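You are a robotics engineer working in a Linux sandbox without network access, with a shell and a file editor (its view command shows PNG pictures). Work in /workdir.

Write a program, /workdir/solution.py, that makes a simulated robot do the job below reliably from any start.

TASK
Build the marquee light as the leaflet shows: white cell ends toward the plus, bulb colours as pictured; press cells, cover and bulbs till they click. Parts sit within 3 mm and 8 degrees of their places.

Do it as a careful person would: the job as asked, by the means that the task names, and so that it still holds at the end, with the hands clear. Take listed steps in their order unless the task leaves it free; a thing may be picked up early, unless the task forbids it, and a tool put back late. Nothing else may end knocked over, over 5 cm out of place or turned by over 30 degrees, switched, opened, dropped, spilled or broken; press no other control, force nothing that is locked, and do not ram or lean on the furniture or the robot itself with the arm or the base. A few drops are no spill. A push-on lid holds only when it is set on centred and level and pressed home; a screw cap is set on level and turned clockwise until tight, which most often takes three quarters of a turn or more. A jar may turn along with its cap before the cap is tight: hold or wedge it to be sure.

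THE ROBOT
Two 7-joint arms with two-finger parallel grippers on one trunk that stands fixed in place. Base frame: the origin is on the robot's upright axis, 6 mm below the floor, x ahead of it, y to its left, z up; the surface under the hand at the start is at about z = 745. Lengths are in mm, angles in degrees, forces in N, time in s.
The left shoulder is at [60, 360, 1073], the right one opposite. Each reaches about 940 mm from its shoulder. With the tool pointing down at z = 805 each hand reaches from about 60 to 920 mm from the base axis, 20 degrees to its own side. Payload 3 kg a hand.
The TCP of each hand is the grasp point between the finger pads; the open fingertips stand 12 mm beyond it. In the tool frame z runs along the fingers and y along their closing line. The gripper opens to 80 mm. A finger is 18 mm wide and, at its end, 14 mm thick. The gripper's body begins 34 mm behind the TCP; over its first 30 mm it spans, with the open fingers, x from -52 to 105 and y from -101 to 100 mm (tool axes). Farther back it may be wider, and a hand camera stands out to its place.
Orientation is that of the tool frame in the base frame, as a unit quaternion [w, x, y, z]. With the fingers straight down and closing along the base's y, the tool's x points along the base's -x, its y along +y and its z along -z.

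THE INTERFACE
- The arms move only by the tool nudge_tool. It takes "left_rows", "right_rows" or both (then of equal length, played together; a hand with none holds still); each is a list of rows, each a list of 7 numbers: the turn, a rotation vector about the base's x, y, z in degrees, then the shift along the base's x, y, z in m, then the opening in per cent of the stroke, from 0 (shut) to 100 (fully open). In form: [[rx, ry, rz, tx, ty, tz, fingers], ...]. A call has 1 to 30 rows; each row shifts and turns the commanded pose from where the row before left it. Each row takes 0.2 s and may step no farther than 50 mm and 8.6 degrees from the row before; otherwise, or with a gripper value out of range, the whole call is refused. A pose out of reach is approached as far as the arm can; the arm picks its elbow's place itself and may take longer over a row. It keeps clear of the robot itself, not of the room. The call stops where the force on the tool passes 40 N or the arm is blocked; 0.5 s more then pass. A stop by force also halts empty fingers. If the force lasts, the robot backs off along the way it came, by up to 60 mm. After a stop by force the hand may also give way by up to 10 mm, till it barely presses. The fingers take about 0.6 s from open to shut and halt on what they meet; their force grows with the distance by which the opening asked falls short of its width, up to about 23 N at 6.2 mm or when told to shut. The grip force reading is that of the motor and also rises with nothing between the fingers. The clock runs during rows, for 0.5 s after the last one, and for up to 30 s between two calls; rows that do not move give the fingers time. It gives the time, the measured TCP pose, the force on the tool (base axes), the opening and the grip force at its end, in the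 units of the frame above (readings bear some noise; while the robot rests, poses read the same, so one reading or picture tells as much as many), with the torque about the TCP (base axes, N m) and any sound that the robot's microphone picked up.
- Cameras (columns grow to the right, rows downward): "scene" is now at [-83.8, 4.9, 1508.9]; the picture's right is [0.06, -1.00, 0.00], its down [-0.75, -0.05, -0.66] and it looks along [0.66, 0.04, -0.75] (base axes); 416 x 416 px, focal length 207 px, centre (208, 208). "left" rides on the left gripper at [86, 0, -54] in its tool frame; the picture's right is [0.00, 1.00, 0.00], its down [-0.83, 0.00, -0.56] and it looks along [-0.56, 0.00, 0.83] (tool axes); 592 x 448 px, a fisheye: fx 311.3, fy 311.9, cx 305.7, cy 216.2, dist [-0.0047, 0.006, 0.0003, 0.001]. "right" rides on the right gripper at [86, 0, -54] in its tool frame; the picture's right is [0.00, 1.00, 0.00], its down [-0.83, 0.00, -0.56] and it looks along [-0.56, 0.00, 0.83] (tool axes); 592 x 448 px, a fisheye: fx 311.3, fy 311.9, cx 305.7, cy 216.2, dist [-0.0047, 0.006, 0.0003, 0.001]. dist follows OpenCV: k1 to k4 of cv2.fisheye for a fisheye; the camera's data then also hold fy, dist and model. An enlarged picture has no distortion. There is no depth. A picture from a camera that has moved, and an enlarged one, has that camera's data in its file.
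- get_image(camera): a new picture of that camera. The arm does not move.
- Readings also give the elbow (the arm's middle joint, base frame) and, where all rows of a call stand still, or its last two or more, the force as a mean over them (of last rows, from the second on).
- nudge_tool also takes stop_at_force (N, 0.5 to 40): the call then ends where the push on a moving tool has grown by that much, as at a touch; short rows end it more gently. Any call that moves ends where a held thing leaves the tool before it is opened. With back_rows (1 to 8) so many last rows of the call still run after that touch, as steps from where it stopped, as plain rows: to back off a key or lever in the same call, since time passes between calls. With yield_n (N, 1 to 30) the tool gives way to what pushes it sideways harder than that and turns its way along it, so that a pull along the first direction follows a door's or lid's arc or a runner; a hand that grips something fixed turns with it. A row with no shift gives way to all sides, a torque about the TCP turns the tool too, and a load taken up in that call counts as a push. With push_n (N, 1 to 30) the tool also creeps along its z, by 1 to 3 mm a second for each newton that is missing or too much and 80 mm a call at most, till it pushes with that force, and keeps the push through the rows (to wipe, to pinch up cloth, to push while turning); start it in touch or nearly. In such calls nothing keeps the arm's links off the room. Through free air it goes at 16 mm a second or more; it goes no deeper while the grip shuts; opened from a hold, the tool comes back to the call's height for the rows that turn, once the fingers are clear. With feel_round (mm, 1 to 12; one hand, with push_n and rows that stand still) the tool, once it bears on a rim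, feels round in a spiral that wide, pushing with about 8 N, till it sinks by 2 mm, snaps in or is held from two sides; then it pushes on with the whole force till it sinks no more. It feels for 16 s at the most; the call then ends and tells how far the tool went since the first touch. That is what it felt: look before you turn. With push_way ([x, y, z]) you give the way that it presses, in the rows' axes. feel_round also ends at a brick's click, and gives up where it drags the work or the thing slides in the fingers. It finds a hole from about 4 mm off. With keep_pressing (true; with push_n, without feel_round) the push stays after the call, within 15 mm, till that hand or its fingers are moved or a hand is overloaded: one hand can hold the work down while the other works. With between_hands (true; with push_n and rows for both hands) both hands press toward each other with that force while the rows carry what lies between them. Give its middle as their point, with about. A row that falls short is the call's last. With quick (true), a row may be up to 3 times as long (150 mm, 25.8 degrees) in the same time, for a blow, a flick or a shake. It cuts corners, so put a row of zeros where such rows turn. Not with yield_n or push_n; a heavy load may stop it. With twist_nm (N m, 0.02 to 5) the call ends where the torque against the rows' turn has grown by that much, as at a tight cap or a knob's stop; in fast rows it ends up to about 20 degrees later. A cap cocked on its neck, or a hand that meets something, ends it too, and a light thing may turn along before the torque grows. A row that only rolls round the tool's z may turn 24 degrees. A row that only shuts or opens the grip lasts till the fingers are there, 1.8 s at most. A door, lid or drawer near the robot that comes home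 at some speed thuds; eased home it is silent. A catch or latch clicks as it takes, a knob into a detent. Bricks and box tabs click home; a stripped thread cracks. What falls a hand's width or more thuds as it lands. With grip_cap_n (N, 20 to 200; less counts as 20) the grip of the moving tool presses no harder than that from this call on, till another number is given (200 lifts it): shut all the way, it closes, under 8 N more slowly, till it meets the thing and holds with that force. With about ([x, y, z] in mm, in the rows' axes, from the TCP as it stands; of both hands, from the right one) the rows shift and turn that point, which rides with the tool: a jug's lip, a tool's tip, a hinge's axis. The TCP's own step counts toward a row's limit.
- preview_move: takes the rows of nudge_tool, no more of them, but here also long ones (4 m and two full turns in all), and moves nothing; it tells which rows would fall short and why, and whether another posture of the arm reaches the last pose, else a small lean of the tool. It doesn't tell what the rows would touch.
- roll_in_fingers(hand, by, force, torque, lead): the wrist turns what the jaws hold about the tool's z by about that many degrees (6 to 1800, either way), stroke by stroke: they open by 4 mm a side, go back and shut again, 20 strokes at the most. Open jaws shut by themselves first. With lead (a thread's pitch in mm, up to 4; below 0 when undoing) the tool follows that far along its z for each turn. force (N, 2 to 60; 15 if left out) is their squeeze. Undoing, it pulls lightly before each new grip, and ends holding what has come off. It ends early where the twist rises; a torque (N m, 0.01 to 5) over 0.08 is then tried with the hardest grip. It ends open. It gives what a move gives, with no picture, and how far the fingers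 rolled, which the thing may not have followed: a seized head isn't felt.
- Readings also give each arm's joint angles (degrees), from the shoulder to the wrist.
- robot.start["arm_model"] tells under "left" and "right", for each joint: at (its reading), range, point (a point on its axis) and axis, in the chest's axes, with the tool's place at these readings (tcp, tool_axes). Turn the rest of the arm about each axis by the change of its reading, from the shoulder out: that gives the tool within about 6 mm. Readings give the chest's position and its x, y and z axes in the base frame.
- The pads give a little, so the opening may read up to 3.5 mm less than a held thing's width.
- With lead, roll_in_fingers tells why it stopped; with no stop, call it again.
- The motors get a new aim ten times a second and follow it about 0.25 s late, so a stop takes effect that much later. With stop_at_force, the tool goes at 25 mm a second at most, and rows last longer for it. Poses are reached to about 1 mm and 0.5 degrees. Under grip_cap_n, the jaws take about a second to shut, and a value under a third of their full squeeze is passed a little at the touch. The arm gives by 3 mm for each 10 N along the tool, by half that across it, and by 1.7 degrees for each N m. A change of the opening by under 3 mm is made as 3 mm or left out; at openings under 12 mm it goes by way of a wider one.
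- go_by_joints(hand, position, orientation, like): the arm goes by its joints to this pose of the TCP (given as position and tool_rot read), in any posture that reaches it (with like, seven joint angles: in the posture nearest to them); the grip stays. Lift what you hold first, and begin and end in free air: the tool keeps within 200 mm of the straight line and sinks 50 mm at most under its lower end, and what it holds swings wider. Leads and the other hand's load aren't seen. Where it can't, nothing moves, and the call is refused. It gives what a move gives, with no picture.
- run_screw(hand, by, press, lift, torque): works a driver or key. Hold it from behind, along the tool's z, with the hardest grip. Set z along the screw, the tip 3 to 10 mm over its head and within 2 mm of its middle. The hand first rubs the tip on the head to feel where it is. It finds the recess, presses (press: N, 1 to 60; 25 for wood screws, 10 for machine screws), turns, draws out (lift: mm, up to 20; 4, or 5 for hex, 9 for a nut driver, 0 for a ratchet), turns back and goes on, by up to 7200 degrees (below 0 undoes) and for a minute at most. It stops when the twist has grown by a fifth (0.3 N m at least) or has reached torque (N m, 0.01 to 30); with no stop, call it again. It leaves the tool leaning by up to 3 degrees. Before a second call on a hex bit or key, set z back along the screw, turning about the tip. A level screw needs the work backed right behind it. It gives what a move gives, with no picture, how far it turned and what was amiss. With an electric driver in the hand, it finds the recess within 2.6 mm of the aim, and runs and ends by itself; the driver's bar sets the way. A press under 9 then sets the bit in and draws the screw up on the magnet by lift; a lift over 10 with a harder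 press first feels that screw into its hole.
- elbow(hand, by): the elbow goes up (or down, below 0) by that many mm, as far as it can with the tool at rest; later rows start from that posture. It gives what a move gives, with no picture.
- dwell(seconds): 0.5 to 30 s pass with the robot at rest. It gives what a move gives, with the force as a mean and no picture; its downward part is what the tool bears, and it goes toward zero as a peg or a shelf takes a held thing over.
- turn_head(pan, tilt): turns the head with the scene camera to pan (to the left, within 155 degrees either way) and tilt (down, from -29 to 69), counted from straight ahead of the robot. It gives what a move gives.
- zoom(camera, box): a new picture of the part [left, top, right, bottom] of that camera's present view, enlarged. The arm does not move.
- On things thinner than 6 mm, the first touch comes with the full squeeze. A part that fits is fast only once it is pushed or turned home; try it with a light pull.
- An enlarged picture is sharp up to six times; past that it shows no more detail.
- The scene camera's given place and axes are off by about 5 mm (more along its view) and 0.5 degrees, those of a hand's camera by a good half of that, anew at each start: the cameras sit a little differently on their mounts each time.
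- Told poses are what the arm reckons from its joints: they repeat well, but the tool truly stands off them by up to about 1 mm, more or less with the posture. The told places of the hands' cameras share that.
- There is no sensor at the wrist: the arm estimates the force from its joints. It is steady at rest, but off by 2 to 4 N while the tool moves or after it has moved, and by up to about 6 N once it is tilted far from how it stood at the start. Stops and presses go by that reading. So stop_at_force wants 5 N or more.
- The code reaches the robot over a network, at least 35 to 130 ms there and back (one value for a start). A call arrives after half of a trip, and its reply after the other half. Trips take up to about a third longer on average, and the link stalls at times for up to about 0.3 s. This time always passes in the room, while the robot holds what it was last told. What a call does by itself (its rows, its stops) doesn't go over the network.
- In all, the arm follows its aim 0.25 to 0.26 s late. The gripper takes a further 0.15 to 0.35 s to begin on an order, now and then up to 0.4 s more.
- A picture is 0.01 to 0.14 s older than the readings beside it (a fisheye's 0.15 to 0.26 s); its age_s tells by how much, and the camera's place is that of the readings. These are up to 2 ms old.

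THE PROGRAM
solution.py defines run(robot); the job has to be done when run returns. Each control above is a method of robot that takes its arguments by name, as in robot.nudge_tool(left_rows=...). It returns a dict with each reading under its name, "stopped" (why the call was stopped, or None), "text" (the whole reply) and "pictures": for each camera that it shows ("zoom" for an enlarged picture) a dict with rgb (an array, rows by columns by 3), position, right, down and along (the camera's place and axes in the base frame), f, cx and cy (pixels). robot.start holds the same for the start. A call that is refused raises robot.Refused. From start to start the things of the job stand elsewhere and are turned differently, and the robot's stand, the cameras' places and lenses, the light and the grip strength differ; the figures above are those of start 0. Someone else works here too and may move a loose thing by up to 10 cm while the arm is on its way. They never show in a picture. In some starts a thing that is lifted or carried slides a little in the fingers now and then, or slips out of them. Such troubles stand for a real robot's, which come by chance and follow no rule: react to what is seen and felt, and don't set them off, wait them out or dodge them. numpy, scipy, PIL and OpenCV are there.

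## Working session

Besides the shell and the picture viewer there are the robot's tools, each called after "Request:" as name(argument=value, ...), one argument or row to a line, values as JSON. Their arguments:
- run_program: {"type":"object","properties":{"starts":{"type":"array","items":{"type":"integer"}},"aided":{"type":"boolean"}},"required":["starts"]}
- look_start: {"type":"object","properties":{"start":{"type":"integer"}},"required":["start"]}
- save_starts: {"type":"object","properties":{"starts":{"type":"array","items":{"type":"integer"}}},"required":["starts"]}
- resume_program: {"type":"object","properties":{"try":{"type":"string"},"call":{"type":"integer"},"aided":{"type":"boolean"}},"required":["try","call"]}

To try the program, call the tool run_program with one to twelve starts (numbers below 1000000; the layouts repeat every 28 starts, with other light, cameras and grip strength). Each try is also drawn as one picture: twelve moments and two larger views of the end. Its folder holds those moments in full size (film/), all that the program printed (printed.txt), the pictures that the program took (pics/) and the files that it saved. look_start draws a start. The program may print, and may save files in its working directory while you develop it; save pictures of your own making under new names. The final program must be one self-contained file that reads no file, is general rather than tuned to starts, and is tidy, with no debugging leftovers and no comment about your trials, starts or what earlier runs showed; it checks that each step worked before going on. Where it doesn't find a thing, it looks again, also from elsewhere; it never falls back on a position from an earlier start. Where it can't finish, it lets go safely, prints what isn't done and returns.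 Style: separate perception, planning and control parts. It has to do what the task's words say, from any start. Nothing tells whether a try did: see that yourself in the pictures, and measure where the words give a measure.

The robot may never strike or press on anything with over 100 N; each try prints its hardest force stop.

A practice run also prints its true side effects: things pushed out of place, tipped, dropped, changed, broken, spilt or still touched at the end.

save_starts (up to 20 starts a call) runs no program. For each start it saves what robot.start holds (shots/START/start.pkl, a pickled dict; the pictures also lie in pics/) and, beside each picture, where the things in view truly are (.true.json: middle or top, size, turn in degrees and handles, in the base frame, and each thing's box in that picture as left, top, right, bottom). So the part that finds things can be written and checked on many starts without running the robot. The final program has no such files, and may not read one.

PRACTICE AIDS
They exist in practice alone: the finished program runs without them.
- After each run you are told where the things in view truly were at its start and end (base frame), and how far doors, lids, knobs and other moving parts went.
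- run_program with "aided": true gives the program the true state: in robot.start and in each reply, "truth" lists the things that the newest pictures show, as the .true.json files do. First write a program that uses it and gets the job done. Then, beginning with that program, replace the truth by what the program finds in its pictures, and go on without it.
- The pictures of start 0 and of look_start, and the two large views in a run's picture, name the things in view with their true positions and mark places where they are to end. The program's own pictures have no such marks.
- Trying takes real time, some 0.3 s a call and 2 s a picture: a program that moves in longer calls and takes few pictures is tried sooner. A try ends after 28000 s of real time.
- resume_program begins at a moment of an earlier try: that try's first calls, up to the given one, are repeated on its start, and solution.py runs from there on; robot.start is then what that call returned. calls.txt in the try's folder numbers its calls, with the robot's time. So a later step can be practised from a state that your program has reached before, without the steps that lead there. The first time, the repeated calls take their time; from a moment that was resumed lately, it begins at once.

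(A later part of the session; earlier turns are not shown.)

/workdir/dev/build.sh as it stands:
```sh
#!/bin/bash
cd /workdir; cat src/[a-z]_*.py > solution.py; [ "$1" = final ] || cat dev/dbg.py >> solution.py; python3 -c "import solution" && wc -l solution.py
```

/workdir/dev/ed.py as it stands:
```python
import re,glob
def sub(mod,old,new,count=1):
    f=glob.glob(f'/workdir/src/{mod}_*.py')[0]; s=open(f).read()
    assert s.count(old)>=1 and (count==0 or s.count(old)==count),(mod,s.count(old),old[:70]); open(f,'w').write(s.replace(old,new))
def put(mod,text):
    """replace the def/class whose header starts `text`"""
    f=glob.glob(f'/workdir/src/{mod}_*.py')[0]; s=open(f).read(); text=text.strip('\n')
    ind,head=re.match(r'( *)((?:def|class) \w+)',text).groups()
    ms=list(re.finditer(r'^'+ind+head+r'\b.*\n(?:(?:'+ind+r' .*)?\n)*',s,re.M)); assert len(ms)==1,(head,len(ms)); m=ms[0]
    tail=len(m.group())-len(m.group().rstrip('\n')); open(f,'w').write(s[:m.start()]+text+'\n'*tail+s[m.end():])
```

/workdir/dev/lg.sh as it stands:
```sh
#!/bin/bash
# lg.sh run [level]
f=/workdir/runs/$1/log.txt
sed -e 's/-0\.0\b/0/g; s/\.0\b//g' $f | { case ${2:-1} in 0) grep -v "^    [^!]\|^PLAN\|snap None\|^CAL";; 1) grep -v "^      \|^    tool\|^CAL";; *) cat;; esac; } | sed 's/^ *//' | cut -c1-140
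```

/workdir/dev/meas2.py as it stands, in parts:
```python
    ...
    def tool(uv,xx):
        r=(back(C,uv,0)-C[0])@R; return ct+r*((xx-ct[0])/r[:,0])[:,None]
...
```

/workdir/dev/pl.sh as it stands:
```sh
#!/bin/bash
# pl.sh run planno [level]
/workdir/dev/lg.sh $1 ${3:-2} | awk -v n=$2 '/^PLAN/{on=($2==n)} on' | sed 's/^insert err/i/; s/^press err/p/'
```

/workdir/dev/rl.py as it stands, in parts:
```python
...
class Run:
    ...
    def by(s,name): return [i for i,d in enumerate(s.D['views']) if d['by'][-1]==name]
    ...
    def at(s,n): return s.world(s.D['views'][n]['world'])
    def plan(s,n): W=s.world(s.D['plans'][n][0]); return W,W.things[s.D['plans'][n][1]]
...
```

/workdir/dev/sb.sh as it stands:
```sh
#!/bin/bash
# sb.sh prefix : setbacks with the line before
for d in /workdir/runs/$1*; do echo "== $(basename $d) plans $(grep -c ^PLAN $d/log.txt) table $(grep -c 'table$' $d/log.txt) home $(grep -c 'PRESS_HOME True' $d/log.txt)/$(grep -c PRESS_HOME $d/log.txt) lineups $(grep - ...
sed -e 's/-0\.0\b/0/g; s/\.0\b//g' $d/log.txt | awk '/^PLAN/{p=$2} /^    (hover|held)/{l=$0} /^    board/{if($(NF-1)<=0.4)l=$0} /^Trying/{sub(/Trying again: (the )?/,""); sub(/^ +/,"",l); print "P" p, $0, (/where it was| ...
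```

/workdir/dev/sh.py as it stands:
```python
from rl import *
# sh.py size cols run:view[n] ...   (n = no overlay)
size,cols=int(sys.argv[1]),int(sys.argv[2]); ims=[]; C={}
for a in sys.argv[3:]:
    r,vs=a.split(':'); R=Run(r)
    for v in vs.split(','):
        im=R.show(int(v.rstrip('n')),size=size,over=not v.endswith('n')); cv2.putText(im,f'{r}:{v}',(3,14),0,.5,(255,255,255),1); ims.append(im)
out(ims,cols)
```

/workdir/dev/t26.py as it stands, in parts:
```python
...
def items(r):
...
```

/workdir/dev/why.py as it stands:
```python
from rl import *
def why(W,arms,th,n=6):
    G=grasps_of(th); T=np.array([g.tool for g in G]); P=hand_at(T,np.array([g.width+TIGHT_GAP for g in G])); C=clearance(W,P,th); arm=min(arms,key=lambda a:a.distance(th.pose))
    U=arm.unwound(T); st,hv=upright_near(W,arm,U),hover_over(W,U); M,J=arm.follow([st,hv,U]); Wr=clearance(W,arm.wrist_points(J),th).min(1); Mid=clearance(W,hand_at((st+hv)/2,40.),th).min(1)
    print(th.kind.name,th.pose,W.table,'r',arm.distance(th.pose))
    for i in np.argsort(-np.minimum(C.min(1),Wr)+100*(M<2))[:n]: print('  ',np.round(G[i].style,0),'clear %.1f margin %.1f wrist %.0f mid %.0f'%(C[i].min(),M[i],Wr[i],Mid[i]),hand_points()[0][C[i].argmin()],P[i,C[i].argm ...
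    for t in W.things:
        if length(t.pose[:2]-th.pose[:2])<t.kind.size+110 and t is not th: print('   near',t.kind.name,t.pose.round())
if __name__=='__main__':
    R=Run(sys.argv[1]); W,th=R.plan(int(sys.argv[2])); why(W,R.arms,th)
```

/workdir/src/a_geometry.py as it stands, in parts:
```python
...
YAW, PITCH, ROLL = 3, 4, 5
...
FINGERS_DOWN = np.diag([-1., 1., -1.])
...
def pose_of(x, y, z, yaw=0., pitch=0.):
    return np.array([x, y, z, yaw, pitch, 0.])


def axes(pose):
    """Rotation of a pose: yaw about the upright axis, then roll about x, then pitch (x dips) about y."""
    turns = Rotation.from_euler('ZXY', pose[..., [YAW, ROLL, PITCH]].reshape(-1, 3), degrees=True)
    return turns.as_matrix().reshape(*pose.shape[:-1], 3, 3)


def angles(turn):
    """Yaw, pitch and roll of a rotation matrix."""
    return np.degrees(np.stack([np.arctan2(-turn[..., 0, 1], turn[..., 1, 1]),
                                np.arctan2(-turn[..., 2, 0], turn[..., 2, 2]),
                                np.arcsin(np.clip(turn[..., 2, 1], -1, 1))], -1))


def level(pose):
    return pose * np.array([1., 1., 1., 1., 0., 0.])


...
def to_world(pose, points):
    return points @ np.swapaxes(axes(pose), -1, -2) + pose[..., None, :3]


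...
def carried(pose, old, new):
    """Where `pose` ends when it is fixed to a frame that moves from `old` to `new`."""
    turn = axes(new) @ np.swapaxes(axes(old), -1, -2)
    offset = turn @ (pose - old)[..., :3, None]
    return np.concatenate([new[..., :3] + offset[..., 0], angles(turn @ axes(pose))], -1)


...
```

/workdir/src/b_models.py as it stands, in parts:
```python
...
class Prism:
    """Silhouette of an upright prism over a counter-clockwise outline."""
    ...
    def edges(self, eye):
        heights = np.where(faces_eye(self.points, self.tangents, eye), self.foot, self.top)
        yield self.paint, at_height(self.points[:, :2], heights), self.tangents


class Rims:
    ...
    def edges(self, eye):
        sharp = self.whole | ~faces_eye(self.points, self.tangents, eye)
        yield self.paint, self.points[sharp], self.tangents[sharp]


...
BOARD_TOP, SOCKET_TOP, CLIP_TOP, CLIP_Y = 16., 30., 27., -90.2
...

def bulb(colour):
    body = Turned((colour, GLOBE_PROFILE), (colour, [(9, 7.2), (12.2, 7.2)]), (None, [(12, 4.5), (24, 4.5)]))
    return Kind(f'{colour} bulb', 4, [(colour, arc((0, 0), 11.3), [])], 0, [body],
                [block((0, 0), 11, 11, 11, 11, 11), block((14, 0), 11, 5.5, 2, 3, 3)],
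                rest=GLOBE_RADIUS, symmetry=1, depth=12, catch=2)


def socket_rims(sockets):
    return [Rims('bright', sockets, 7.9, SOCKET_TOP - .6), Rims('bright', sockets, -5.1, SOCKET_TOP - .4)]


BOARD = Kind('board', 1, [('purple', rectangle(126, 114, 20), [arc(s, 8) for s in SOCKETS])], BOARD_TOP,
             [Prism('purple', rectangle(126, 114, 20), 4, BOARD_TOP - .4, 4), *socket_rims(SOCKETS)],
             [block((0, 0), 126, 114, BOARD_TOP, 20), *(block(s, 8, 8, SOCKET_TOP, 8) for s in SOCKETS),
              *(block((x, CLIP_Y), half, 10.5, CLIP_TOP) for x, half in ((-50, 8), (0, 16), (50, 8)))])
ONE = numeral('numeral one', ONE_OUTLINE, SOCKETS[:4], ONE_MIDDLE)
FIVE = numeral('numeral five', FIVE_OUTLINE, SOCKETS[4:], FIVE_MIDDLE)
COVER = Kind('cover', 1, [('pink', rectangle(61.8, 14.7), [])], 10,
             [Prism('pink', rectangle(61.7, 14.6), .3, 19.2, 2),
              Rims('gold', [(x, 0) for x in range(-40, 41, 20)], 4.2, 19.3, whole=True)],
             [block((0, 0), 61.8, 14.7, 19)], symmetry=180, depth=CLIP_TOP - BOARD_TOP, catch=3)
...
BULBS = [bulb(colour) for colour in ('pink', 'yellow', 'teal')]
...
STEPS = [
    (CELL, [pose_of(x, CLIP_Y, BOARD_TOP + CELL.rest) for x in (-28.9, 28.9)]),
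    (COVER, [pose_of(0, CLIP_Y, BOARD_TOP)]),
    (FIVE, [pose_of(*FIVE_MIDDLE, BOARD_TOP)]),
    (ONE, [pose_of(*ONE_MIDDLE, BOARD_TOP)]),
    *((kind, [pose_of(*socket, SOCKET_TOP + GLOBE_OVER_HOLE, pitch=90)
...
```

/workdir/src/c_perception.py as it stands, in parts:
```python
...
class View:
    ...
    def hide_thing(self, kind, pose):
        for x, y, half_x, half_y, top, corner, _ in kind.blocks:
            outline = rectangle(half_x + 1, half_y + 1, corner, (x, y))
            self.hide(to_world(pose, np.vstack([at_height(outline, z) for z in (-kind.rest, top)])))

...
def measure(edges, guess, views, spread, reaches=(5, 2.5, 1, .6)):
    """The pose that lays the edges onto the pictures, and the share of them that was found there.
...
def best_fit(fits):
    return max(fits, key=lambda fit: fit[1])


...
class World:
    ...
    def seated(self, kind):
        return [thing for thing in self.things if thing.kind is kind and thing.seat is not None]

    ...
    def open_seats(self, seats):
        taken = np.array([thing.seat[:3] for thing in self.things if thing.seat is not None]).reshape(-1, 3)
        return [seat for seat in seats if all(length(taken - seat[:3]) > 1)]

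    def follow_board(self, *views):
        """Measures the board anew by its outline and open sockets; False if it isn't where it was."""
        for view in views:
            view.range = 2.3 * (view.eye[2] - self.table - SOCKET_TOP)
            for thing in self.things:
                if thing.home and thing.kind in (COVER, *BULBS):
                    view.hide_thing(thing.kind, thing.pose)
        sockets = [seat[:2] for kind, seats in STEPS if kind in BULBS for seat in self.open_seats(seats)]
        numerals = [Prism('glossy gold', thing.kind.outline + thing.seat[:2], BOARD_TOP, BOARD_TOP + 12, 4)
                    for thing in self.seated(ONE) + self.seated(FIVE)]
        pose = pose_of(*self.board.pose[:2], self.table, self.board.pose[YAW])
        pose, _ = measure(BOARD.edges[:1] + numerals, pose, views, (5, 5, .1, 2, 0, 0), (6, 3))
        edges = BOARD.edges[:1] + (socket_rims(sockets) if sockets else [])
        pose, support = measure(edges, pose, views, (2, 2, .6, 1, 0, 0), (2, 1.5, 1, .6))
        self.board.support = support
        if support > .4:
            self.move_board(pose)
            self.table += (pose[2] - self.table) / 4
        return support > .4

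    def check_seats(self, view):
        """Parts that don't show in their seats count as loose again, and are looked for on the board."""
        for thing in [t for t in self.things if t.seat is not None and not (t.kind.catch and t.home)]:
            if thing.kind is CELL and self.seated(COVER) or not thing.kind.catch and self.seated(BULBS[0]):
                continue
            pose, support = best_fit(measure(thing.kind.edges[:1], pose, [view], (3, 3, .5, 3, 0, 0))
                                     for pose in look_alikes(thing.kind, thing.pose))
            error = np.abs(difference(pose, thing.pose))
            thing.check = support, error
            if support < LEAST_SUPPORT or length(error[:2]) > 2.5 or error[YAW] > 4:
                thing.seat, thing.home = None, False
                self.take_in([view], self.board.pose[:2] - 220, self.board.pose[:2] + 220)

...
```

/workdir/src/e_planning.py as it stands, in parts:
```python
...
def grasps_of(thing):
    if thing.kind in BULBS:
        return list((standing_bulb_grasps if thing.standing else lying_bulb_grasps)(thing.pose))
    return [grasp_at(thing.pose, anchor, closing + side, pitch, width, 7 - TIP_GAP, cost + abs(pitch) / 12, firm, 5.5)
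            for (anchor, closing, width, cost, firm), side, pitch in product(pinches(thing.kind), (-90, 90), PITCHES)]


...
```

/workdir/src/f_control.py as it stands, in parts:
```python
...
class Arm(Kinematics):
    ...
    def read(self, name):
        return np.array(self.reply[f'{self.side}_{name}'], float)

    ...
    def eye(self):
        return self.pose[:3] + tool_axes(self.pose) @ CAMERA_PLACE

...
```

```bash
cd /workdir/dev && cat > t32.py <<'E'
from rl import *
import re,os,collections
def fit(W,views,num,sz,sxy=2,foot=12):
    for view in views:
        view.range = 2.3 * (view.eye[2] - W.table - SOCKET_TOP)
        for thing in W.things:
            if thing.home and thing.kind in (COVER, *BULBS): view.hide_thing(thing.kind, thing.pose)
    sockets = [seat[:2] for kind, seats in STEPS if kind in BULBS for seat in W.open_seats(seats)]
    numerals = [Prism('glossy gold', t.kind.outline + t.seat[:2], BOARD_TOP+foot, BOARD_TOP + 12, 4) for t in W.seated(ONE) + W.seated(FIVE)]
    pose = pose_of(*W.board.pose[:2], W.table, W.board.pose[YAW])
    pose, _ = measure(BOARD.edges[:1] + numerals, pose, views, (5, 5, .1, 2, 0, 0), (6, 3))
    return measure(BOARD.edges[:num<2]+socket_rims(sockets)+numerals*(num>0), pose, views, (sxy, sxy, sz, 1, 0, 0), (2, 1.5, 1, .6))
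E=collections.defaultdict(list); N=[]
for d in sorted(sum((glob.glob(f'../runs/{p}*') for p in sys.argv[1:]),[])):
    R=Run(os.path.basename(d)); log=open(d+'/log.txt').read()
    for blk in re.split(r'^PLAN ',log,flags=re.M)[1:]:
        m=re.match(r'(\d+) \S+ ([a-z ]+) \[(.*?)\] (\w+) .*?\[(.*?)\] -> \[(.*?)\] (.*)',blk); h=re.search(r'held v(\d+) ',blk); pr=re.search(r'probe \[(.*)\] True',blk); c=re.findall(r'board v(\d+)',blk)
        if not m or 'bulb' not in m[2] or not h or not pr or blk.count('    tool')>1: continue
        W,th=R.plan(int(m[1])); style=np.array(m[5].split(),float); i=int(h[1]); seat=np.array([*map(float,m[7].strip('[]').split()),30])
        g=[g for g in grasps_of(th) if np.abs(np.array(g.style,float)-style).max()<.1][0]; tool=np.array(re.search(r'tool \[(.*)\]',blk)[1].split(),float)
        def V(n):
            v=R.view(n); v.hide_thing(th.kind,carried(g.part,g.tool,np.array([*v.tcp,*angles(v.tool@FINGERS_DOWN)]))); return v
        used=to_world(R.at(i).board.pose,seat[None])[0]; last=np.array(re.findall(r'insert err \[(.*?)\]',blk)[-1].split(),float)
        true=used+[*np.array(pr[1].split(),float)+last[:2]-tool[:2],0]; after=to_world(R.at(min(int(c[1])+1,len(R.D['views'])-1)).board.pose,seat[None])[0]; W=R.at(i-2); A=axes(level(tool)); N.append(f'{d[-2:]}:{m[1]}')
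        rec=lambda k,p,s=1: E[k].append([*(p-true)[:2]@A[:2,:2],*(p-after)@A,s])
        rec('used',used); rec('before',to_world(W.board.pose,seat[None])[0]); rec('after',after); a,b=V(i-2),V(i-1)
        for k,args in dict(top0=([a,b],0,.6),num=([a,b],1,.6),numz=([a,b],1,.1),hov=([b],1,.6),far=([a],1,.6),nob=([a,b],2,.6)).items():
            p,s=fit(W,*args); rec(k,to_world(p,seat[None])[0],s)
for k,e in E.items():
    e=np.array(e); print(k.ljust(7),len(e),'mean',e.mean(0)[:5],'sd',e.std(0)[:5],'sup',np.sort(e[:,5])[:3])
E
python3 t32.py 021
```

```text
used    48 mean [-0.35  0.07  0.35  0.32  0.42] sd [0.81 0.38 0.68 0.61 0.6 ] sup [1. 1. 1.]
before  48 mean [-0.7  -0.21 -0.    0.04 -0.04] sd [0.95 0.67 0.49 0.49 0.5 ] sup [1. 1. 1.]
after   48 mean [-0.7  -0.25  0.    0.    0.  ] sd [0.89 0.61 0.   0.   0.  ] sup [1. 1. 1.]
top0    48 mean [-0.35  0.07  0.35  0.32  0.42] sd [0.81 0.38 0.69 0.61 0.6 ] sup [0.42 0.48 0.55]
num     48 mean [-0.42  0.02  0.28  0.28  0.65] sd [0.89 0.39 0.65 0.56 0.69] sup [0.51 0.58 0.6 ]
numz    48 mean [-0.23  0.05  0.47  0.3   0.27] sd [0.83 0.46 0.69 0.62 0.41] sup [0.34 0.45 0.47]
hov     48 mean [-0.4   0.01  0.3   0.26  0.59] sd [1.1  0.45 0.88 0.56 0.67] sup [0.52 0.61 0.62]
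far     48 mean [-0.47  0.01  0.23  0.27  0.66] sd [0.88 0.41 0.69 0.57 0.66] sup [0.51 0.61 0.62]
nob     48 mean [-0.61 -0.02  0.1   0.24  0.83] sd [0.94 0.39 0.64 0.52 0.71] sup [0.56 0.56 0.56]
```

```bash
cd /workdir/dev && python3 - <<'E'
from ed import *
sub('b',"""def bulb(colour):""","""def numeral_face(kind, place=(0, 0, 0)):
    \"\"\"The outline of a numeral's top, which shows better on the dark board than its foot does.\"\"\"
    return Prism('glossy gold', kind.outline + place[:2], place[2] + 12, place[2] + 12, 3)


def bulb(colour):""")
sub('c',"""        numerals = [Prism('glossy gold', thing.kind.outline + thing.seat[:2], BOARD_TOP, BOARD_TOP + 12, 4)
                    for thing in self.seated(ONE) + self.seated(FIVE)]
""","""        outlines = BOARD.edges[:1] + [numeral_face(t.kind, t.seat) for t in self.seated(ONE) + self.seated(FIVE)]
""")
sub('c',"""        pose, _ = measure(BOARD.edges[:1] + numerals, pose, views, (5, 5, .1, 2, 0, 0), (6, 3))
        edges = BOARD.edges[:1] + (socket_rims(sockets) if sockets else [])
        pose, support = measure(edges, pose, views, (2, 2, .6, 1, 0, 0), (2, 1.5, 1, .6))
""","""        pose, _ = measure(outlines, pose, views, (5, 5, .1, 2, 0, 0), (6, 3))
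        edges = outlines + (socket_rims(sockets) if sockets else [])
        pose, support = measure(edges, pose, views, (2, 2, .3, 1, 0, 0), (2, 1.5, 1, .6))
""")
sub('c',"""            pose, support = best_fit(measure(thing.kind.edges[:1], pose, [view], (3, 3, .5, 3, 0, 0))
""","""            outline = numeral_face(thing.kind) if thing.kind in (ONE, FIVE) else thing.kind.edges[0]
            pose, support = best_fit(measure([outline], pose, [view], (3, 3, .5, 3, 0, 0))
""")
E
./build.sh
```

```text
2008 solution.py
```

Request:
run_program(
  starts=[30,35,42,52,28,32,50,53],
  aided=true,
)

```text
start 30: the program ran to its end; ended at 1264 s after 728 calls; force stops 0; side effects: none; picture: runs/022_start30/film.png
truly, at the start (base frame, mm): marquee board middle [649.0, 193.0, 759.0], turned 87.0 degrees; gold numeral one middle [641.0, 558.0, 750.0], turned -91.0 degrees; gold numeral five middle [568.0, 418.0, 750.0], turned 81.0 degrees; pink globe bulb middle [693.0, -256.0, 753.0], turned 174.0 degrees; yellow globe bulb middle [800.0, 116.0, 753.0], turned 154.0 degrees; teal globe bulb middle [532.0, -151.0, 753.0], turned 100.0 degrees; pink globe bulb middle [636.0, -234.0, 753.0], turned 37.0 degrees; yellow globe bulb middle [913.0, -99.0, 753.0], turned -3.0 degrees; teal globe bulb middle [410.0, -92.0, 753.0], turned 87.0 degrees; pink globe bulb middle [844.0, -193.0, 753.0], turned 28.0 degrees; yellow globe bulb middle [448.0, 35.0, 753.0], turned -158.0 degrees; teal globe bulb middle [466.0, -172.0, 753.0], turned 11.0 degrees; pink globe bulb middle [783.0, -174.0, 753.0], turned 15.0 degrees; yellow globe bulb middle [787.0, 26.0, 753.0], turned 47.0 degrees; teal globe bulb middle [472.0, 101.0, 753.0], turned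 -138.0 degrees; light cell middle [827.0, -112.0, 751.0], turned -50.0 degrees
truly, at the end (base frame, mm): marquee board middle [647.0, 193.0, 759.0], turned 87.0 degrees; gold numeral one middle [621.0, 112.0, 766.0], turned 88.0 degrees; gold numeral five middle [628.0, 243.0, 766.0], turned 87.0 degrees; pink globe bulb middle [653.0, 278.0, 779.0], turned -111.0 degrees; yellow globe bulb middle [601.0, 123.0, 779.0], turned 130.0 degrees; teal globe bulb middle [532.0, -151.0, 753.0], turned 100.0 degrees; pink globe bulb middle [687.0, 120.0, 779.0], turned 136.0 degrees; yellow globe bulb middle [913.0, -99.0, 753.0], turned -3.0 degrees; teal globe bulb middle [410.0, -92.0, 753.0], turned 87.0 degrees; pink globe bulb middle [561.0, 211.0, 779.0], turned -166.0 degrees; yellow globe bulb middle [613.0, 210.0, 779.0], turned 89.0 degrees; teal globe bulb middle [466.0, -171.0, 753.0], turned 43.0 degrees; pink globe bulb middle [558.0, 125.0, 779.0], turned 158.0 degrees; yellow globe bulb middle [565.0, 285.0, 779.0], turned 86.0 degrees; teal globe bulb middle [472.0, 101.0, 753.0], turned -138.0 degrees; light cell middle [735.0, 160.0, 767.0], turned 87.0 degrees

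start 35: the program ran to its end; ended at 1580 s after 1050 calls; force stops 0; side effects: none; picture: runs/022_start35/film.png
truly, at the start (base frame, mm): marquee board middle [778.0, 139.0, 761.0], turned 175.0 degrees; gold numeral one middle [665.0, 499.0, 752.0], turned -36.0 degrees; gold numeral five middle [881.0, 373.0, 752.0], turned -5.0 degrees; pink globe bulb middle [769.0, -301.0, 756.0], turned 116.0 degrees; yellow globe bulb middle [691.0, -327.0, 756.0], turned -59.0 degrees; teal globe bulb middle [782.0, -175.0, 768.0], turned -96.0 degrees; pink globe bulb middle [504.0, -157.0, 755.0], turned 73.0 degrees; yellow globe bulb middle [887.0, -202.0, 756.0], turned -107.0 degrees; teal globe bulb middle [896.0, -122.0, 755.0], turned 97.0 degrees; pink globe bulb middle [582.0, 99.0, 755.0], turned 177.0 degrees; yellow globe bulb middle [511.0, -254.0, 756.0], turned 78.0 degrees; teal globe bulb middle [642.0, -301.0, 756.0], turned -82.0 degrees; pink globe bulb middle [522.0, -107.0, 755.0], turned -14.0 degrees; yellow globe bulb middle [701.0, -5.0, 756.0], turned -24.0 degrees; teal globe bulb middle [557.0, -175.0, 756.0], turned -8.0 degrees; light cell middle [590.0, 5.0, 753.0], turned 50.0 degrees
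truly, at the end (base frame, mm): marquee board middle [738.0, 144.0, 761.0], turned 178.0 degrees; gold numeral one middle [820.0, 121.0, 768.0], turned 178.0 degrees; gold numeral five middle [689.0, 124.0, 768.0], turned 178.0 degrees; pink globe bulb middle [653.0, 149.0, 782.0], turned 180.0 degrees; yellow globe bulb middle [809.0, 99.0, 782.0], turned -129.0 degrees; teal globe bulb middle [684.0, 60.0, 782.0], turned 82.0 degrees; pink globe bulb middle [812.0, 186.0, 782.0], turned -135.0 degrees; yellow globe bulb middle [722.0, 111.0, 782.0], turned 176.0 degrees; teal globe bulb middle [810.0, 143.0, 782.0], turned 94.0 degrees; pink globe bulb middle [807.0, 56.0, 782.0], turned -169.0 degrees; yellow globe bulb middle [680.0, 186.0, 782.0], turned -148.0 degrees; teal globe bulb middle [726.0, 177.0, 782.0], turned -144.0 degrees; pink globe bulb middle [721.0, 59.0, 782.0], turned -170.0 degrees; yellow globe bulb middle [648.0, 61.0, 782.0], turned -169.0 degrees; teal globe bulb middle [675.0, 109.0, 782.0], turned 136.0 degrees; light cell middle [712.0, 235.0, 769.0], turned 178.0 degrees

start 42: the program ran to its end; ended at 1461 s after 931 calls; force stops 0; side effects: none; picture: runs/022_start42/film.png
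truly, at the start (base frame, mm): marquee board middle [430.0, 272.0, 747.0], turned 83.0 degrees; gold numeral one middle [535.0, 744.0, 738.0], turned 34.0 degrees; gold numeral five middle [524.0, 510.0, 738.0], turned -70.0 degrees; pink globe bulb middle [335.0, 77.0, 741.0], turned 59.0 degrees; yellow globe bulb middle [499.0, 87.0, 741.0], turned -138.0 degrees; teal globe bulb middle [728.0, -43.0, 741.0], turned -160.0 degrees; pink globe bulb middle [578.0, -206.0, 741.0], turned 149.0 degrees; yellow globe bulb middle [408.0, -220.0, 741.0], turned -82.0 degrees; teal globe bulb middle [343.0, -177.0, 741.0], turned 0.0 degrees; pink globe bulb middle [538.0, -161.0, 741.0], turned -64.0 degrees; yellow globe bulb middle [666.0, -17.0, 741.0], turned -82.0 degrees; teal globe bulb middle [706.0, -87.0, 741.0], turned -10.0 degrees; pink globe bulb middle [722.0, 102.0, 741.0], turned 31.0 degrees; yellow globe bulb middle [672.0, -184.0, 741.0], turned 142.0 degrees; teal globe bulb middle [284.0, 88.0, 741.0], turned -80.0 degrees; light cell middle [381.0, -34.0, 739.0], turned 174.0 degrees
truly, at the end (base frame, mm): marquee board middle [431.0, 271.0, 747.0], turned 84.0 degrees; gold numeral one middle [400.0, 191.0, 754.0], turned 84.0 degrees; gold numeral five middle [415.0, 322.0, 754.0], turned 83.0 degrees; pink globe bulb middle [466.0, 194.0, 767.0], turned 131.0 degrees; yellow globe bulb middle [478.0, 326.0, 767.0], turned -10.0 degrees; teal globe bulb middle [465.0, 280.0, 767.0], turned 94.0 degrees; pink globe bulb middle [347.0, 295.0, 767.0], turned -169.0 degrees; yellow globe bulb middle [355.0, 368.0, 767.0], turned -149.0 degrees; teal globe bulb middle [401.0, 337.0, 767.0], turned -127.0 degrees; pink globe bulb middle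 [337.0, 209.0, 767.0], turned 180.0 degrees; yellow globe bulb middle [380.0, 204.0, 767.0], turned 156.0 degrees; teal globe bulb middle [351.0, 331.0, 767.0], turned -109.0 degrees; pink globe bulb middle [443.0, 355.0, 767.0], turned 85.0 degrees; yellow globe bulb middle [399.0, 290.0, 767.0], turned 160.0 degrees; teal globe bulb middle [424.0, 199.0, 767.0], turned -164.0 degrees; light cell middle [517.0, 232.0, 755.0], turned 84.0 degrees

start 52: the program ran to its end; ended at 1614 s after 1047 calls; force stops 0; side effects: none; picture: runs/022_start52/film.png
truly, at the start (base frame, mm): marquee board middle [664.0, 139.0, 755.0], turned -86.0 degrees; gold numeral one middle [733.0, 523.0, 746.0], turned -46.0 degrees; gold numeral five middle [532.0, 395.0, 746.0], turned -65.0 degrees; pink globe bulb middle [627.0, -186.0, 749.0], turned 50.0 degrees; yellow globe bulb middle [604.0, -267.0, 749.0], turned 129.0 degrees; teal globe bulb middle [820.0, 15.0, 749.0], turned -131.0 degrees; pink globe bulb middle [723.0, -313.0, 749.0], turned -67.0 degrees; yellow globe bulb middle [603.0, -19.0, 749.0], turned 169.0 degrees; teal globe bulb middle [472.0, -98.0, 749.0], turned -151.0 degrees; pink globe bulb middle [862.0, -231.0, 749.0], turned 94.0 degrees; yellow globe bulb middle [496.0, 98.0, 749.0], turned -20.0 degrees; teal globe bulb middle [611.0, -336.0, 749.0], turned 141.0 degrees; pink globe bulb middle [693.0, -21.0, 749.0], turned -6.0 degrees; yellow globe bulb middle [843.0, -51.0, 749.0], turned -175.0 degrees; teal globe bulb middle [850.0, -92.0, 749.0], turned 28.0 degrees; light cell middle [600.0, -78.0, 753.0], turned -83.0 degrees
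truly, at the end (base frame, mm): marquee board middle [661.0, 137.0, 755.0], turned -86.0 degrees; gold numeral one middle [676.0, 221.0, 762.0], turned -86.0 degrees; gold numeral five middle [686.0, 90.0, 762.0], turned -86.0 degrees; pink globe bulb middle [665.0, 52.0, 775.0], turned -173.0 degrees; yellow globe bulb middle [626.0, 75.0, 775.0], turned -159.0 degrees; teal globe bulb middle [655.0, 209.0, 775.0], turned -37.0 degrees; pink globe bulb middle [748.0, 130.0, 775.0], turned -110.0 degrees; yellow globe bulb middle [699.0, 212.0, 775.0], turned -14.0 degrees; teal globe bulb middle [703.0, 78.0, 775.0], turned 70.0 degrees; pink globe bulb middle [742.0, 216.0, 775.0], turned 35.0 degrees; yellow globe bulb middle [754.0, 56.0, 775.0], turned -159.0 degrees; teal globe bulb middle [751.0, 93.0, 775.0], turned -117.0 degrees; pink globe bulb middle [612.0, 206.0, 775.0], turned 161.0 degrees; yellow globe bulb middle [696.0, 125.0, 775.0], turned 162.0 degrees; teal globe bulb middle [629.0, 122.0, 775.0], turned -177.0 degrees; light cell middle [574.0, 102.0, 763.0], turned -86.0 degrees

start 28: the program ran to its end; ended at 1530 s after 980 calls; force stops 0; side effects: none; picture: runs/022_start28/film.png
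truly, at the start (base frame, mm): marquee board middle [729.0, 98.0, 758.0], turned -6.0 degrees; gold numeral one middle [646.0, 433.0, 749.0], turned -164.0 degrees; gold numeral five middle [779.0, 312.0, 749.0], turned -12.0 degrees; pink globe bulb middle [840.0, -155.0, 752.0], turned -166.0 degrees; yellow globe bulb middle [787.0, -144.0, 752.0], turned 126.0 degrees; teal globe bulb middle [641.0, -310.0, 752.0], turned 11.0 degrees; pink globe bulb middle [689.0, -349.0, 752.0], turned -104.0 degrees; yellow globe bulb middle [805.0, -220.0, 752.0], turned -22.0 degrees; teal globe bulb middle [539.0, -323.0, 752.0], turned -71.0 degrees; pink globe bulb middle [563.0, -61.0, 752.0], turned -98.0 degrees; yellow globe bulb middle [814.0, -331.0, 752.0], turned 125.0 degrees; teal globe bulb middle [563.0, 127.0, 752.0], turned -22.0 degrees; pink globe bulb middle [465.0, -314.0, 752.0], turned -64.0 degrees; yellow globe bulb middle [524.0, 76.0, 752.0], turned -81.0 degrees; teal globe bulb middle [540.0, -253.0, 752.0], turned -10.0 degrees; light cell middle [423.0, -13.0, 750.0], turned 70.0 degrees
truly, at the end (base frame, mm): marquee board middle [723.0, 97.0, 758.0], turned -6.0 degrees; gold numeral one middle [642.0, 127.0, 765.0], turned -6.0 degrees; gold numeral five middle [773.0, 114.0, 765.0], turned -6.0 degrees; pink globe bulb middle [745.0, 181.0, 778.0], turned 102.0 degrees; yellow globe bulb middle [778.0, 51.0, 778.0], turned -144.0 degrees; teal globe bulb middle [732.0, 63.0, 778.0], turned 174.0 degrees; pink globe bulb middle [807.0, 86.0, 778.0], turned -140.0 degrees; yellow globe bulb middle [741.0, 130.0, 778.0], turned -174.0 degrees; teal globe bulb middle [788.0, 128.0, 778.0], turned -155.0 degrees; pink globe bulb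 middle [660.0, 190.0, 778.0], turned -174.0 degrees; yellow globe bulb middle [819.0, 174.0, 778.0], turned 125.0 degrees; teal globe bulb middle [651.0, 104.0, 778.0], turned -133.0 degrees; pink globe bulb middle [646.0, 61.0, 778.0], turned 54.0 degrees; yellow globe bulb middle [655.0, 147.0, 778.0], turned -145.0 degrees; teal globe bulb middle [782.0, 178.0, 778.0], turned 151.0 degrees; light cell middle [742.0, 5.0, 766.0], turned -5.0 degrees

start 32: the program ran to its end; ended at 1577 s after 973 calls; force stops 0; side effects: none; picture: runs/022_start32/film.png
truly, at the start (base frame, mm): marquee board middle [596.0, 144.0, 750.0], turned -105.0 degrees; gold numeral one middle [871.0, 397.0, 741.0], turned 170.0 degrees; gold numeral five middle [568.0, 429.0, 741.0], turned -144.0 degrees; pink globe bulb middle [696.0, -62.0, 744.0], turned 101.0 degrees; yellow globe bulb middle [447.0, 235.0, 744.0], turned 34.0 degrees; teal globe bulb middle [346.0, -8.0, 744.0], turned -177.0 degrees; pink globe bulb middle [794.0, -212.0, 744.0], turned 147.0 degrees; yellow globe bulb middle [735.0, 29.0, 744.0], turned 50.0 degrees; teal globe bulb middle [756.0, 148.0, 744.0], turned 156.0 degrees; pink globe bulb middle [434.0, -145.0, 744.0], turned -16.0 degrees; yellow globe bulb middle [687.0, -177.0, 744.0], turned -12.0 degrees; teal globe bulb middle [512.0, -338.0, 744.0], turned -130.0 degrees; pink globe bulb middle [652.0, -297.0, 744.0], turned -1.0 degrees; yellow globe bulb middle [433.0, 150.0, 744.0], turned 38.0 degrees; teal globe bulb middle [383.0, -194.0, 744.0], turned 146.0 degrees; light cell middle [361.0, 54.0, 742.0], turned 77.0 degrees
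truly, at the end (base frame, mm): marquee board middle [594.0, 144.0, 750.0], turned -105.0 degrees; gold numeral one middle [636.0, 219.0, 757.0], turned -105.0 degrees; gold numeral five middle [602.0, 92.0, 757.0], turned -105.0 degrees; pink globe bulb middle [696.0, 192.0, 771.0], turned -15.0 degrees; yellow globe bulb middle [655.0, 37.0, 771.0], turned 13.0 degrees; teal globe bulb middle [664.0, 73.0, 771.0], turned 63.0 degrees; pink globe bulb middle [674.0, 109.0, 771.0], turned -9.0 degrees; yellow globe bulb middle [623.0, 121.0, 771.0], turned -21.0 degrees; teal globe bulb middle [612.0, 214.0, 771.0], turned -16.0 degrees; pink globe bulb middle [570.0, 225.0, 771.0], turned -16.0 degrees; yellow globe bulb middle [540.0, 97.0, 771.0], turned -86.0 degrees; teal globe bulb middle [559.0, 140.0, 771.0], turned -103.0 degrees; pink globe bulb middle [570.0, 63.0, 771.0], turned 164.0 degrees; yellow globe bulb middle [654.0, 203.0, 771.0], turned -26.0 degrees; teal globe bulb middle [614.0, 75.0, 771.0], turned -160.0 degrees; light cell middle [515.0, 195.0, 758.0], turned -105.0 degrees

start 50: the program ran to its end; ended at 1674 s after 1026 calls; force stops 0; side effects: none; picture: runs/022_start50/film.png
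truly, at the start (base frame, mm): marquee board middle [677.0, -62.0, 761.0], turned 73.0 degrees; gold numeral one middle [928.0, 243.0, 752.0], turned -83.0 degrees; gold numeral five middle [677.0, 229.0, 752.0], turned -28.0 degrees; pink globe bulb middle [415.0, -480.0, 756.0], turned 142.0 degrees; yellow globe bulb middle [737.0, -248.0, 756.0], turned 100.0 degrees; teal globe bulb middle [808.0, -481.0, 756.0], turned 164.0 degrees; pink globe bulb middle [507.0, -97.0, 756.0], turned -17.0 degrees; yellow globe bulb middle [784.0, -395.0, 756.0], turned -63.0 degrees; teal globe bulb middle [811.0, -174.0, 756.0], turned 54.0 degrees; pink globe bulb middle [499.0, -375.0, 756.0], turned 103.0 degrees; yellow globe bulb middle [417.0, -310.0, 756.0], turned -121.0 degrees; teal globe bulb middle [429.0, -246.0, 756.0], turned 178.0 degrees; pink globe bulb middle [802.0, -324.0, 756.0], turned 129.0 degrees; yellow globe bulb middle [739.0, -541.0, 756.0], turned -164.0 degrees; teal globe bulb middle [464.0, -199.0, 756.0], turned 16.0 degrees; light cell middle [831.0, -271.0, 753.0], turned -32.0 degrees
truly, at the end (base frame, mm): marquee board middle [675.0, -62.0, 761.0], turned 73.0 degrees; gold numeral one middle [630.0, -135.0, 768.0], turned 73.0 degrees; gold numeral five middle [669.0, -9.0, 768.0], turned 73.0 degrees; pink globe bulb middle [702.0, 18.0, 782.0], turned 139.0 degrees; yellow globe bulb middle [612.0, -118.0, 782.0], turned 161.0 degrees; teal globe bulb middle [710.0, -59.0, 782.0], turned 91.0 degrees; pink globe bulb middle [571.0, -106.0, 782.0], turned 146.0 degrees; yellow globe bulb middle [618.0, 47.0, 782.0], turned 164.0 degrees; teal globe bulb middle [654.0, -131.0, 782.0], turned 145.0 degrees; pink globe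 bulb middle [596.0, -24.0, 782.0], turned 169.0 degrees; yellow globe bulb middle [646.0, -38.0, 782.0], turned 146.0 degrees; teal globe bulb middle [657.0, 8.0, 782.0], turned -142.0 degrees; pink globe bulb middle [695.0, -144.0, 782.0], turned 79.0 degrees; yellow globe bulb middle [731.0, -17.0, 782.0], turned 96.0 degrees; teal globe bulb middle [607.0, 12.0, 782.0], turned 59.0 degrees; light cell middle [752.0, -117.0, 770.0], turned 73.0 degrees

start 53: the program ran to its end; ended at 1528 s after 1019 calls; force stops 0; side effects: none; picture: runs/022_start53/film.png
truly, at the start (base frame, mm): marquee board middle [554.0, -86.0, 761.0], turned -3.0 degrees; gold numeral one middle [704.0, 251.0, 752.0], turned 21.0 degrees; gold numeral five middle [822.0, 45.0, 752.0], turned -7.0 degrees; pink globe bulb middle [781.0, -431.0, 756.0], turned -171.0 degrees; yellow globe bulb middle [503.0, -389.0, 756.0], turned 53.0 degrees; teal globe bulb middle [399.0, -421.0, 756.0], turned -114.0 degrees; yellow globe bulb middle [644.0, -587.0, 756.0], turned 89.0 degrees; teal globe bulb middle [453.0, -546.0, 756.0], turned 22.0 degrees; pink globe bulb middle [704.0, -530.0, 756.0], turned 153.0 degrees; yellow globe bulb middle [567.0, -545.0, 756.0], turned -109.0 degrees; teal globe bulb middle [799.0, -292.0, 756.0], turned 153.0 degrees; pink globe bulb middle [790.0, -139.0, 756.0], turned -16.0 degrees; yellow globe bulb middle [543.0, -445.0, 756.0], turned -87.0 degrees; teal globe bulb middle [462.0, -454.0, 756.0], turned -71.0 degrees; light cell middle [430.0, -366.0, 753.0], turned -20.0 degrees; light cell middle [433.0, -292.0, 753.0], turned -17.0 degrees
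truly, at the end (base frame, mm): marquee board middle [553.0, -87.0, 761.0], turned -2.0 degrees; gold numeral one middle [470.0, -62.0, 768.0], turned -2.0 degrees; gold numeral five middle [603.0, -67.0, 768.0], turned -2.0 degrees; pink globe bulb middle [571.0, -1.0, 782.0], turned -14.0 degrees; yellow globe bulb middle [483.0, -41.0, 782.0], turned -129.0 degrees; teal globe bulb middle [607.0, -3.0, 782.0], turned -14.0 degrees; pink globe bulb middle [479.0, -128.0, 782.0], turned 22.0 degrees; yellow globe bulb middle [611.0, -129.0, 782.0], turned 11.0 degrees; teal globe bulb middle [565.0, -120.0, 782.0], turned -40.0 degrees; pink globe bulb middle [638.0, -93.0, 782.0], turned -79.0 degrees; yellow globe bulb middle [569.0, -53.0, 782.0], turned 9.0 degrees; teal globe bulb middle [481.0, -85.0, 782.0], turned -117.0 degrees; pink globe bulb middle [485.0, 2.0, 782.0], turned -146.0 degrees; yellow globe bulb middle [644.0, -4.0, 782.0], turned 148.0 degrees; teal globe bulb middle [617.0, -52.0, 782.0], turned 147.0 degrees; light cell middle [578.0, -178.0, 769.0], turned -2.0 degrees
```

```bash
cd /workdir/dev && cat >> sb.sh <<'E'
for r in /workdir/runs/$1*; do echo -n "${r##*start}: "; awk '/^PLAN/{printf " P%s:%s%s", $2, substr($4,1,2), ($4=="numeral"?substr($5,1,1):"")} /probe.*False/{printf "x"} /probe.*True/{printf "+"} /^    tool/{printf "|"}' $r/log.txt | tr ' ' '\n' | grep 'x' | tr '\n' ' '; done; echo
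E
./sb.sh 022
```

```text
== 022_start28 plans 21 table 4 home 2/2 lineups 17 missed 7 daring 0
All parts are in their places.
END sim 1530 real 1607 cpu 56
== 022_start30 plans 30 table 4 home 0/0 lineups 12 missed 0 daring 1
P1    ! 176.1 None  the held thing left the tool; the commanded  [827.5 -111.7 810.7] [0 2.1 0.5] 29
P1 stopped in row 4 (right hand): the held thing left the tool; the commanded pose is now the measured one 
P1 cell slipped out 
P4 cover is not where it was hover v44 [0 0 0 0 0 0] 0.00
P18 there is no way to take the yellow bulb 
P21 there is no way to take the yellow bulb 
P26 there is no way to take the yellow bulb 
P29 there is no way to take the yellow bulb 
Stopping: dev failures
END sim 1264 real 1192 cpu 76
== 022_start32 plans 26 table 8 home 2/2 lineups 17 missed 1 daring 0
P0 fingers missed the cell 
All parts are in their places.
END sim 1577 real 1528 cpu 66
== 022_start35 plans 22 table 5 home 6/6 lineups 17 missed 0 daring 0
SHIFT board left [778.5 137 745.7 174.6 0 0] [739.1 143.9 745.7 174.6 0 0] 2.8
All parts are in their places.
END sim 1580 real 1652 cpu 63
== 022_start42 plans 23 table 5 home 1/1 lineups 17 missed 2 daring 0
P5    ! 352.8 None  the held thing left the tool; the commanded  [565.1 474.2 836.3] [0.8 2.3 -0.4] 0
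P5 stopped in row 13 (left hand): the held thing left the tool; the commanded pose is now the measured one 
All parts are in their places.
END sim 1461 real 1476 cpu 59
== 022_start50 plans 27 table 9 home 1/1 lineups 17 missed 7 daring 0
P4    ! 351.6 None  the force on the tool changed by as much as  [931 233.5 768.7] [0.1 -0.3 0.6] 51
P4 stopped in row 12 (left hand): the force on the tool changed by as much as was asked; the commanded pose now lies on the row's line, as far along a
P5    ! 401.4 None  the held thing left the tool; the commanded  [895.5 229.1 822.3] [0.2 -0.8 0] 0
P5 stopped in row 5 (left hand): the held thing left the tool; the commanded pose is now the measured one 
P6    ! 453.5 None  the force on the tool changed by as much as  [925.6 233.7 768.6] [-0.7 0.1 2.3] 51
P6 stopped in row 12 (left hand): the force on the tool changed by as much as was asked; the commanded pose now lies on the row's line, as far along a
P8    ! 533.2 None  the held thing left the tool; the commanded  [754.6 109.4 823] [-1.1 -1.1 -0.4] 25.1
P8 stopped in row 5 (left hand): the held thing left the tool; the commanded pose is now the measured one 
P8 numeral one slipped out 
All parts are in their places.
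END sim 1674 real 1651 cpu 69
== 022_start52 plans 24 table 5 home 3/3 lineups 17 missed 5 daring 0
P9 board is no longer where it was board v66 [0 0 0 0] 0.38 z738.5
P11 board is no longer where it was board v79 [0 0 0 0] 0.40 z738.4
All parts are in their places.
END sim 1614 real 1609 cpu 63
== 022_start53 plans 24 table 5 home 1/1 lineups 19 missed 20 daring 0
P0 cell is not where it was hover v18 [0 0 0 0 0 0] 0.00
P6    check v59 pink bulb 0.71 [3.3 3 0 0.1 0 0] False
All parts are in their places.
END sim 1528 real 1646 cpu 61
28: P3:co|xxxxx+ P15:ye|xx+ 30: 32: P19:ye|x+ 35: 42: P16:ye|x+ P20:te|x+ 50: P12:pi|x+ P14:pi|xxxxxx+ 52: P0:ce|x+ P14:ye|xxx+ P23:te|x+ 53: P6:pi|xxxxxxxxxxxxx|xxxxxxx+ 
```

```bash
cd /workdir/dev && python3 why.py 022_start30 18; ./pl.sh 022_start53 5 1| grep -v "probe.*False"; ./pl.sh 022_start53 6 1 | grep -v "probe.*False"; ./pl.sh 022_start53 7 1 | grep -v "probe.*False"; for p in 4 5 6 7 8; do ./pl.sh 022_start50 $p 1 | cut -c1-130| head -3; done;  for p in 1 2; do ./pl.sh 022_start30 $p 1 | cut -c1-130| head -3; done; ./pl.sh 022_start32 0 1
```

```text
yellow bulb [ 906.75 -101.94  754.66  268.67   16.      0.  ] 743.6270305278948 r 885.3784164011688
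   [  3.   0.   0. 300.  36.   2.   0.] clear -4.2 margin 7.8 wrist 125 mid 38 [ 20.  -74.8 -37. ] [865. -42. 800.]
   [  5.   0.   0. 285.  50.  -0.   0.] clear -7.6 margin 15.2 wrist 14 mid 61 [ 20.  -74.8 -37. ] [867. -40. 797.]
   [  6.   0.   0. 270.  50.   2.   0.] clear -8.0 margin 11.9 wrist 3 mid 56 [-20.  -88.4 -37. ] [865. -19. 767.]
   [  6.   0.   0. 270.  50.  -0.   0.] clear -8.0 margin 13.5 wrist 3 mid 59 [ -20. -102.  -37.] [860.  -5. 767.]
   [  5.   0.   0. 255.  50.  -0.   0.] clear -8.0 margin 11.2 wrist 55 mid 33 [ -8.7 -37.  -28. ] [890. -42. 775.]
   [  5.   0.   0. 255.  50.   2.   0.] clear -8.0 margin 8.9 wrist 53 mid 30 [ -8.7 -37.  -28. ] [894. -44. 775.]
PLAN 5 369.5 numeral one [713.9 254.9 746.1 20.7 0 0] left c=0 r=661 [0 4 7 -90 0 5.5 1] -> [484 -58 776.1 -92.8 0 0] [-72 21]
hover v46 [-0.6 0.4 -0.4 0 0 0] 0.94
board v47 [-0.1 -0.6 0 0] 0.76 z745.9
held v49 [-1 0.3 -1.1] [0 0.2 -0.2] 0.86 w 35.2
probe [483.6 -57.6] True
board v50 [-0.1 1 -0.4 0] 0.89 z745.6
check v50 numeral five 0.89 [0.5 0 0.5 0.1 0 0] True
check v50 numeral one 0.95 [0.2 0.3 0.1 0.2 0 0] True
PLAN 6 423.5 pink bulb [784.5 -136.7 756.6 343.6 16 0] right c=0 r=756 [0 0 0 180 50 2.5 1] -> [491.3 3.1 791.8 177.2 -24 0] [-72 86]
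hover v52 [0 -0.5 0 0.1 0 0] 1.00
board v53 [-0.7 -0.1 -0.4 0.3] 0.86 z745.2
held v55 [0.3 0.1 1.8] [0 0 -0.5] 0.60 w 20.6
board v56 [0.2 0 0.3 -0.1] 0.68 z745.5
held v58 [0.2 -0.3 1.3] [-0.1 0 0.3] 0.54 w 20.6
probe [491.7 0.9] True
board v59 [-0.3 -0.2 -0.1 0.1] 0.87 z745.4
check v59 pink bulb 0.71 [3.3 3 0 0.1 0 0] False
PLAN 7 593.3 pink bulb [821.5 -213.2 756.5 65.2 16 0] right c=9.8 r=774 [0 0 0 135 36 2.5 0] -> [612.3 72.5 762.5 115 36 0] table
hover v61 [-0.3 0.8 0 0.1 0 0] 1.00
PLAN 4 336.2 numeral one [929 232.8 745.8 277.4 0 0] left c=12.3 r=880 [0 4 7 -90 50 5.5 1] -> [662.2 169.9 762.1 -150 50 0] table
hover v42 [0.9 1 0.3 0.1 0 0] 0.86
! 351.6 None  the force on the tool changed by as much as  [931 233.5 768.7] [0.1 -0.3 0.6] 51
PLAN 5 387.3 numeral one [929.5 232.4 745.7 277.4 0 0] left c=14.3 r=847 [0 -35 7 90 -24 5.5 0] -> [718.4 115.1 762.2 -10 -24 0] t
hover v45 [-1.2 1 -0.6 0 0 0] 0.96
! 401.4 None  the held thing left the tool; the commanded  [895.5 229.1 822.3] [0.2 -0.8 0] 0
PLAN 6 438.1 numeral one [925.1 232.5 746.1 278.3 0 0] left c=11.9 r=876 [0 4 7 -90 50 5.5 1] -> [662.2 169.9 762 -150 50 0] table
hover v49 [-0.8 0.6 -0.3 -0.1 0 0] 0.84
! 453.5 None  the force on the tool changed by as much as  [925.6 233.7 768.6] [-0.7 0.1 2.3] 51
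PLAN 7 489.1 numeral one [924 232.7 745.1 278.3 0 0] left c=13.4 r=856 [0 -20 7 90 -24 5.5 1] -> [733.2 112.5 762.1 -10 -24 0] tab
hover v52 [0.7 -0.2 1.2 0 0 0] 0.95
PLAN 8 520.1 numeral one [751.6 110.3 745.8 259.6 0 0] left c=0 r=739 [0 4 7 90 0 5.5 1] -> [631 -122.7 775.3 162.7 0 0] [-72 21]
hover v54 [-0.7 0.4 -0.2 -0.1 0 0] 0.97
! 533.2 None  the held thing left the tool; the commanded  [754.6 109.4 823] [-1.1 -1.1 -0.4] 25.1
PLAN 1 161.9 cell [826.1 -112.2 750.6 310.1 0 0] right c=14.3 r=806 [0 0 0 90 -12 5.5 0] -> [482.8 190 759.4 -170 -12 0] table
hover v24 [0.8 -0.2 0.1 -0.3 0 0] 0.83
! 176.1 None  the held thing left the tool; the commanded  [827.5 -111.7 810.7] [0 2.1 0.5] 29
PLAN 2 277.3 cell [832.8 -107.6 750.6 309.4 0 0] right c=14.6 r=814 [0 0 0 90 -12 5.5 0] -> [482.8 190 759.4 -170 -12 0] table
hover v36 [1.7 1.6 0.1 0.1 0 0] 0.83
PLAN 0 100 cell [360.1 55.3 741.1 77.2 0 0] left c=3.4 r=428 [0 0 0 180 0 5.5 1] -> [515.3 195.9 764.3 75.1 0 0] [-28.9 -90.2]
hover v18 [0.1 -0.5 0 -0.2 0 0] 0.70
Trying again: the fingers missed the cell
board v19 [0.5 -0.1 0.7 0] 0.95 z734.7
```

```bash
cd /workdir/dev && grep -A3 "^PLAN 17" ../runs/022_start30/log.txt | grep -o "v[0-9]*" | tail -1; python3 - <<'E'
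from rl import *
R=Run('022_start30'); print([i for i in R.by('look_at') if i>100])
E
python3 sh.py 330 5 022_start53:55n,58n,59,17,18n 022_start32:17,18n 022_start30:23,24n 022_start50:42n 022_start52:66,67,79,80 022_start30:44n
```

```text
v112
[104, 105, 110, 111, 112, 113, 114, 115, 117, 118]
```

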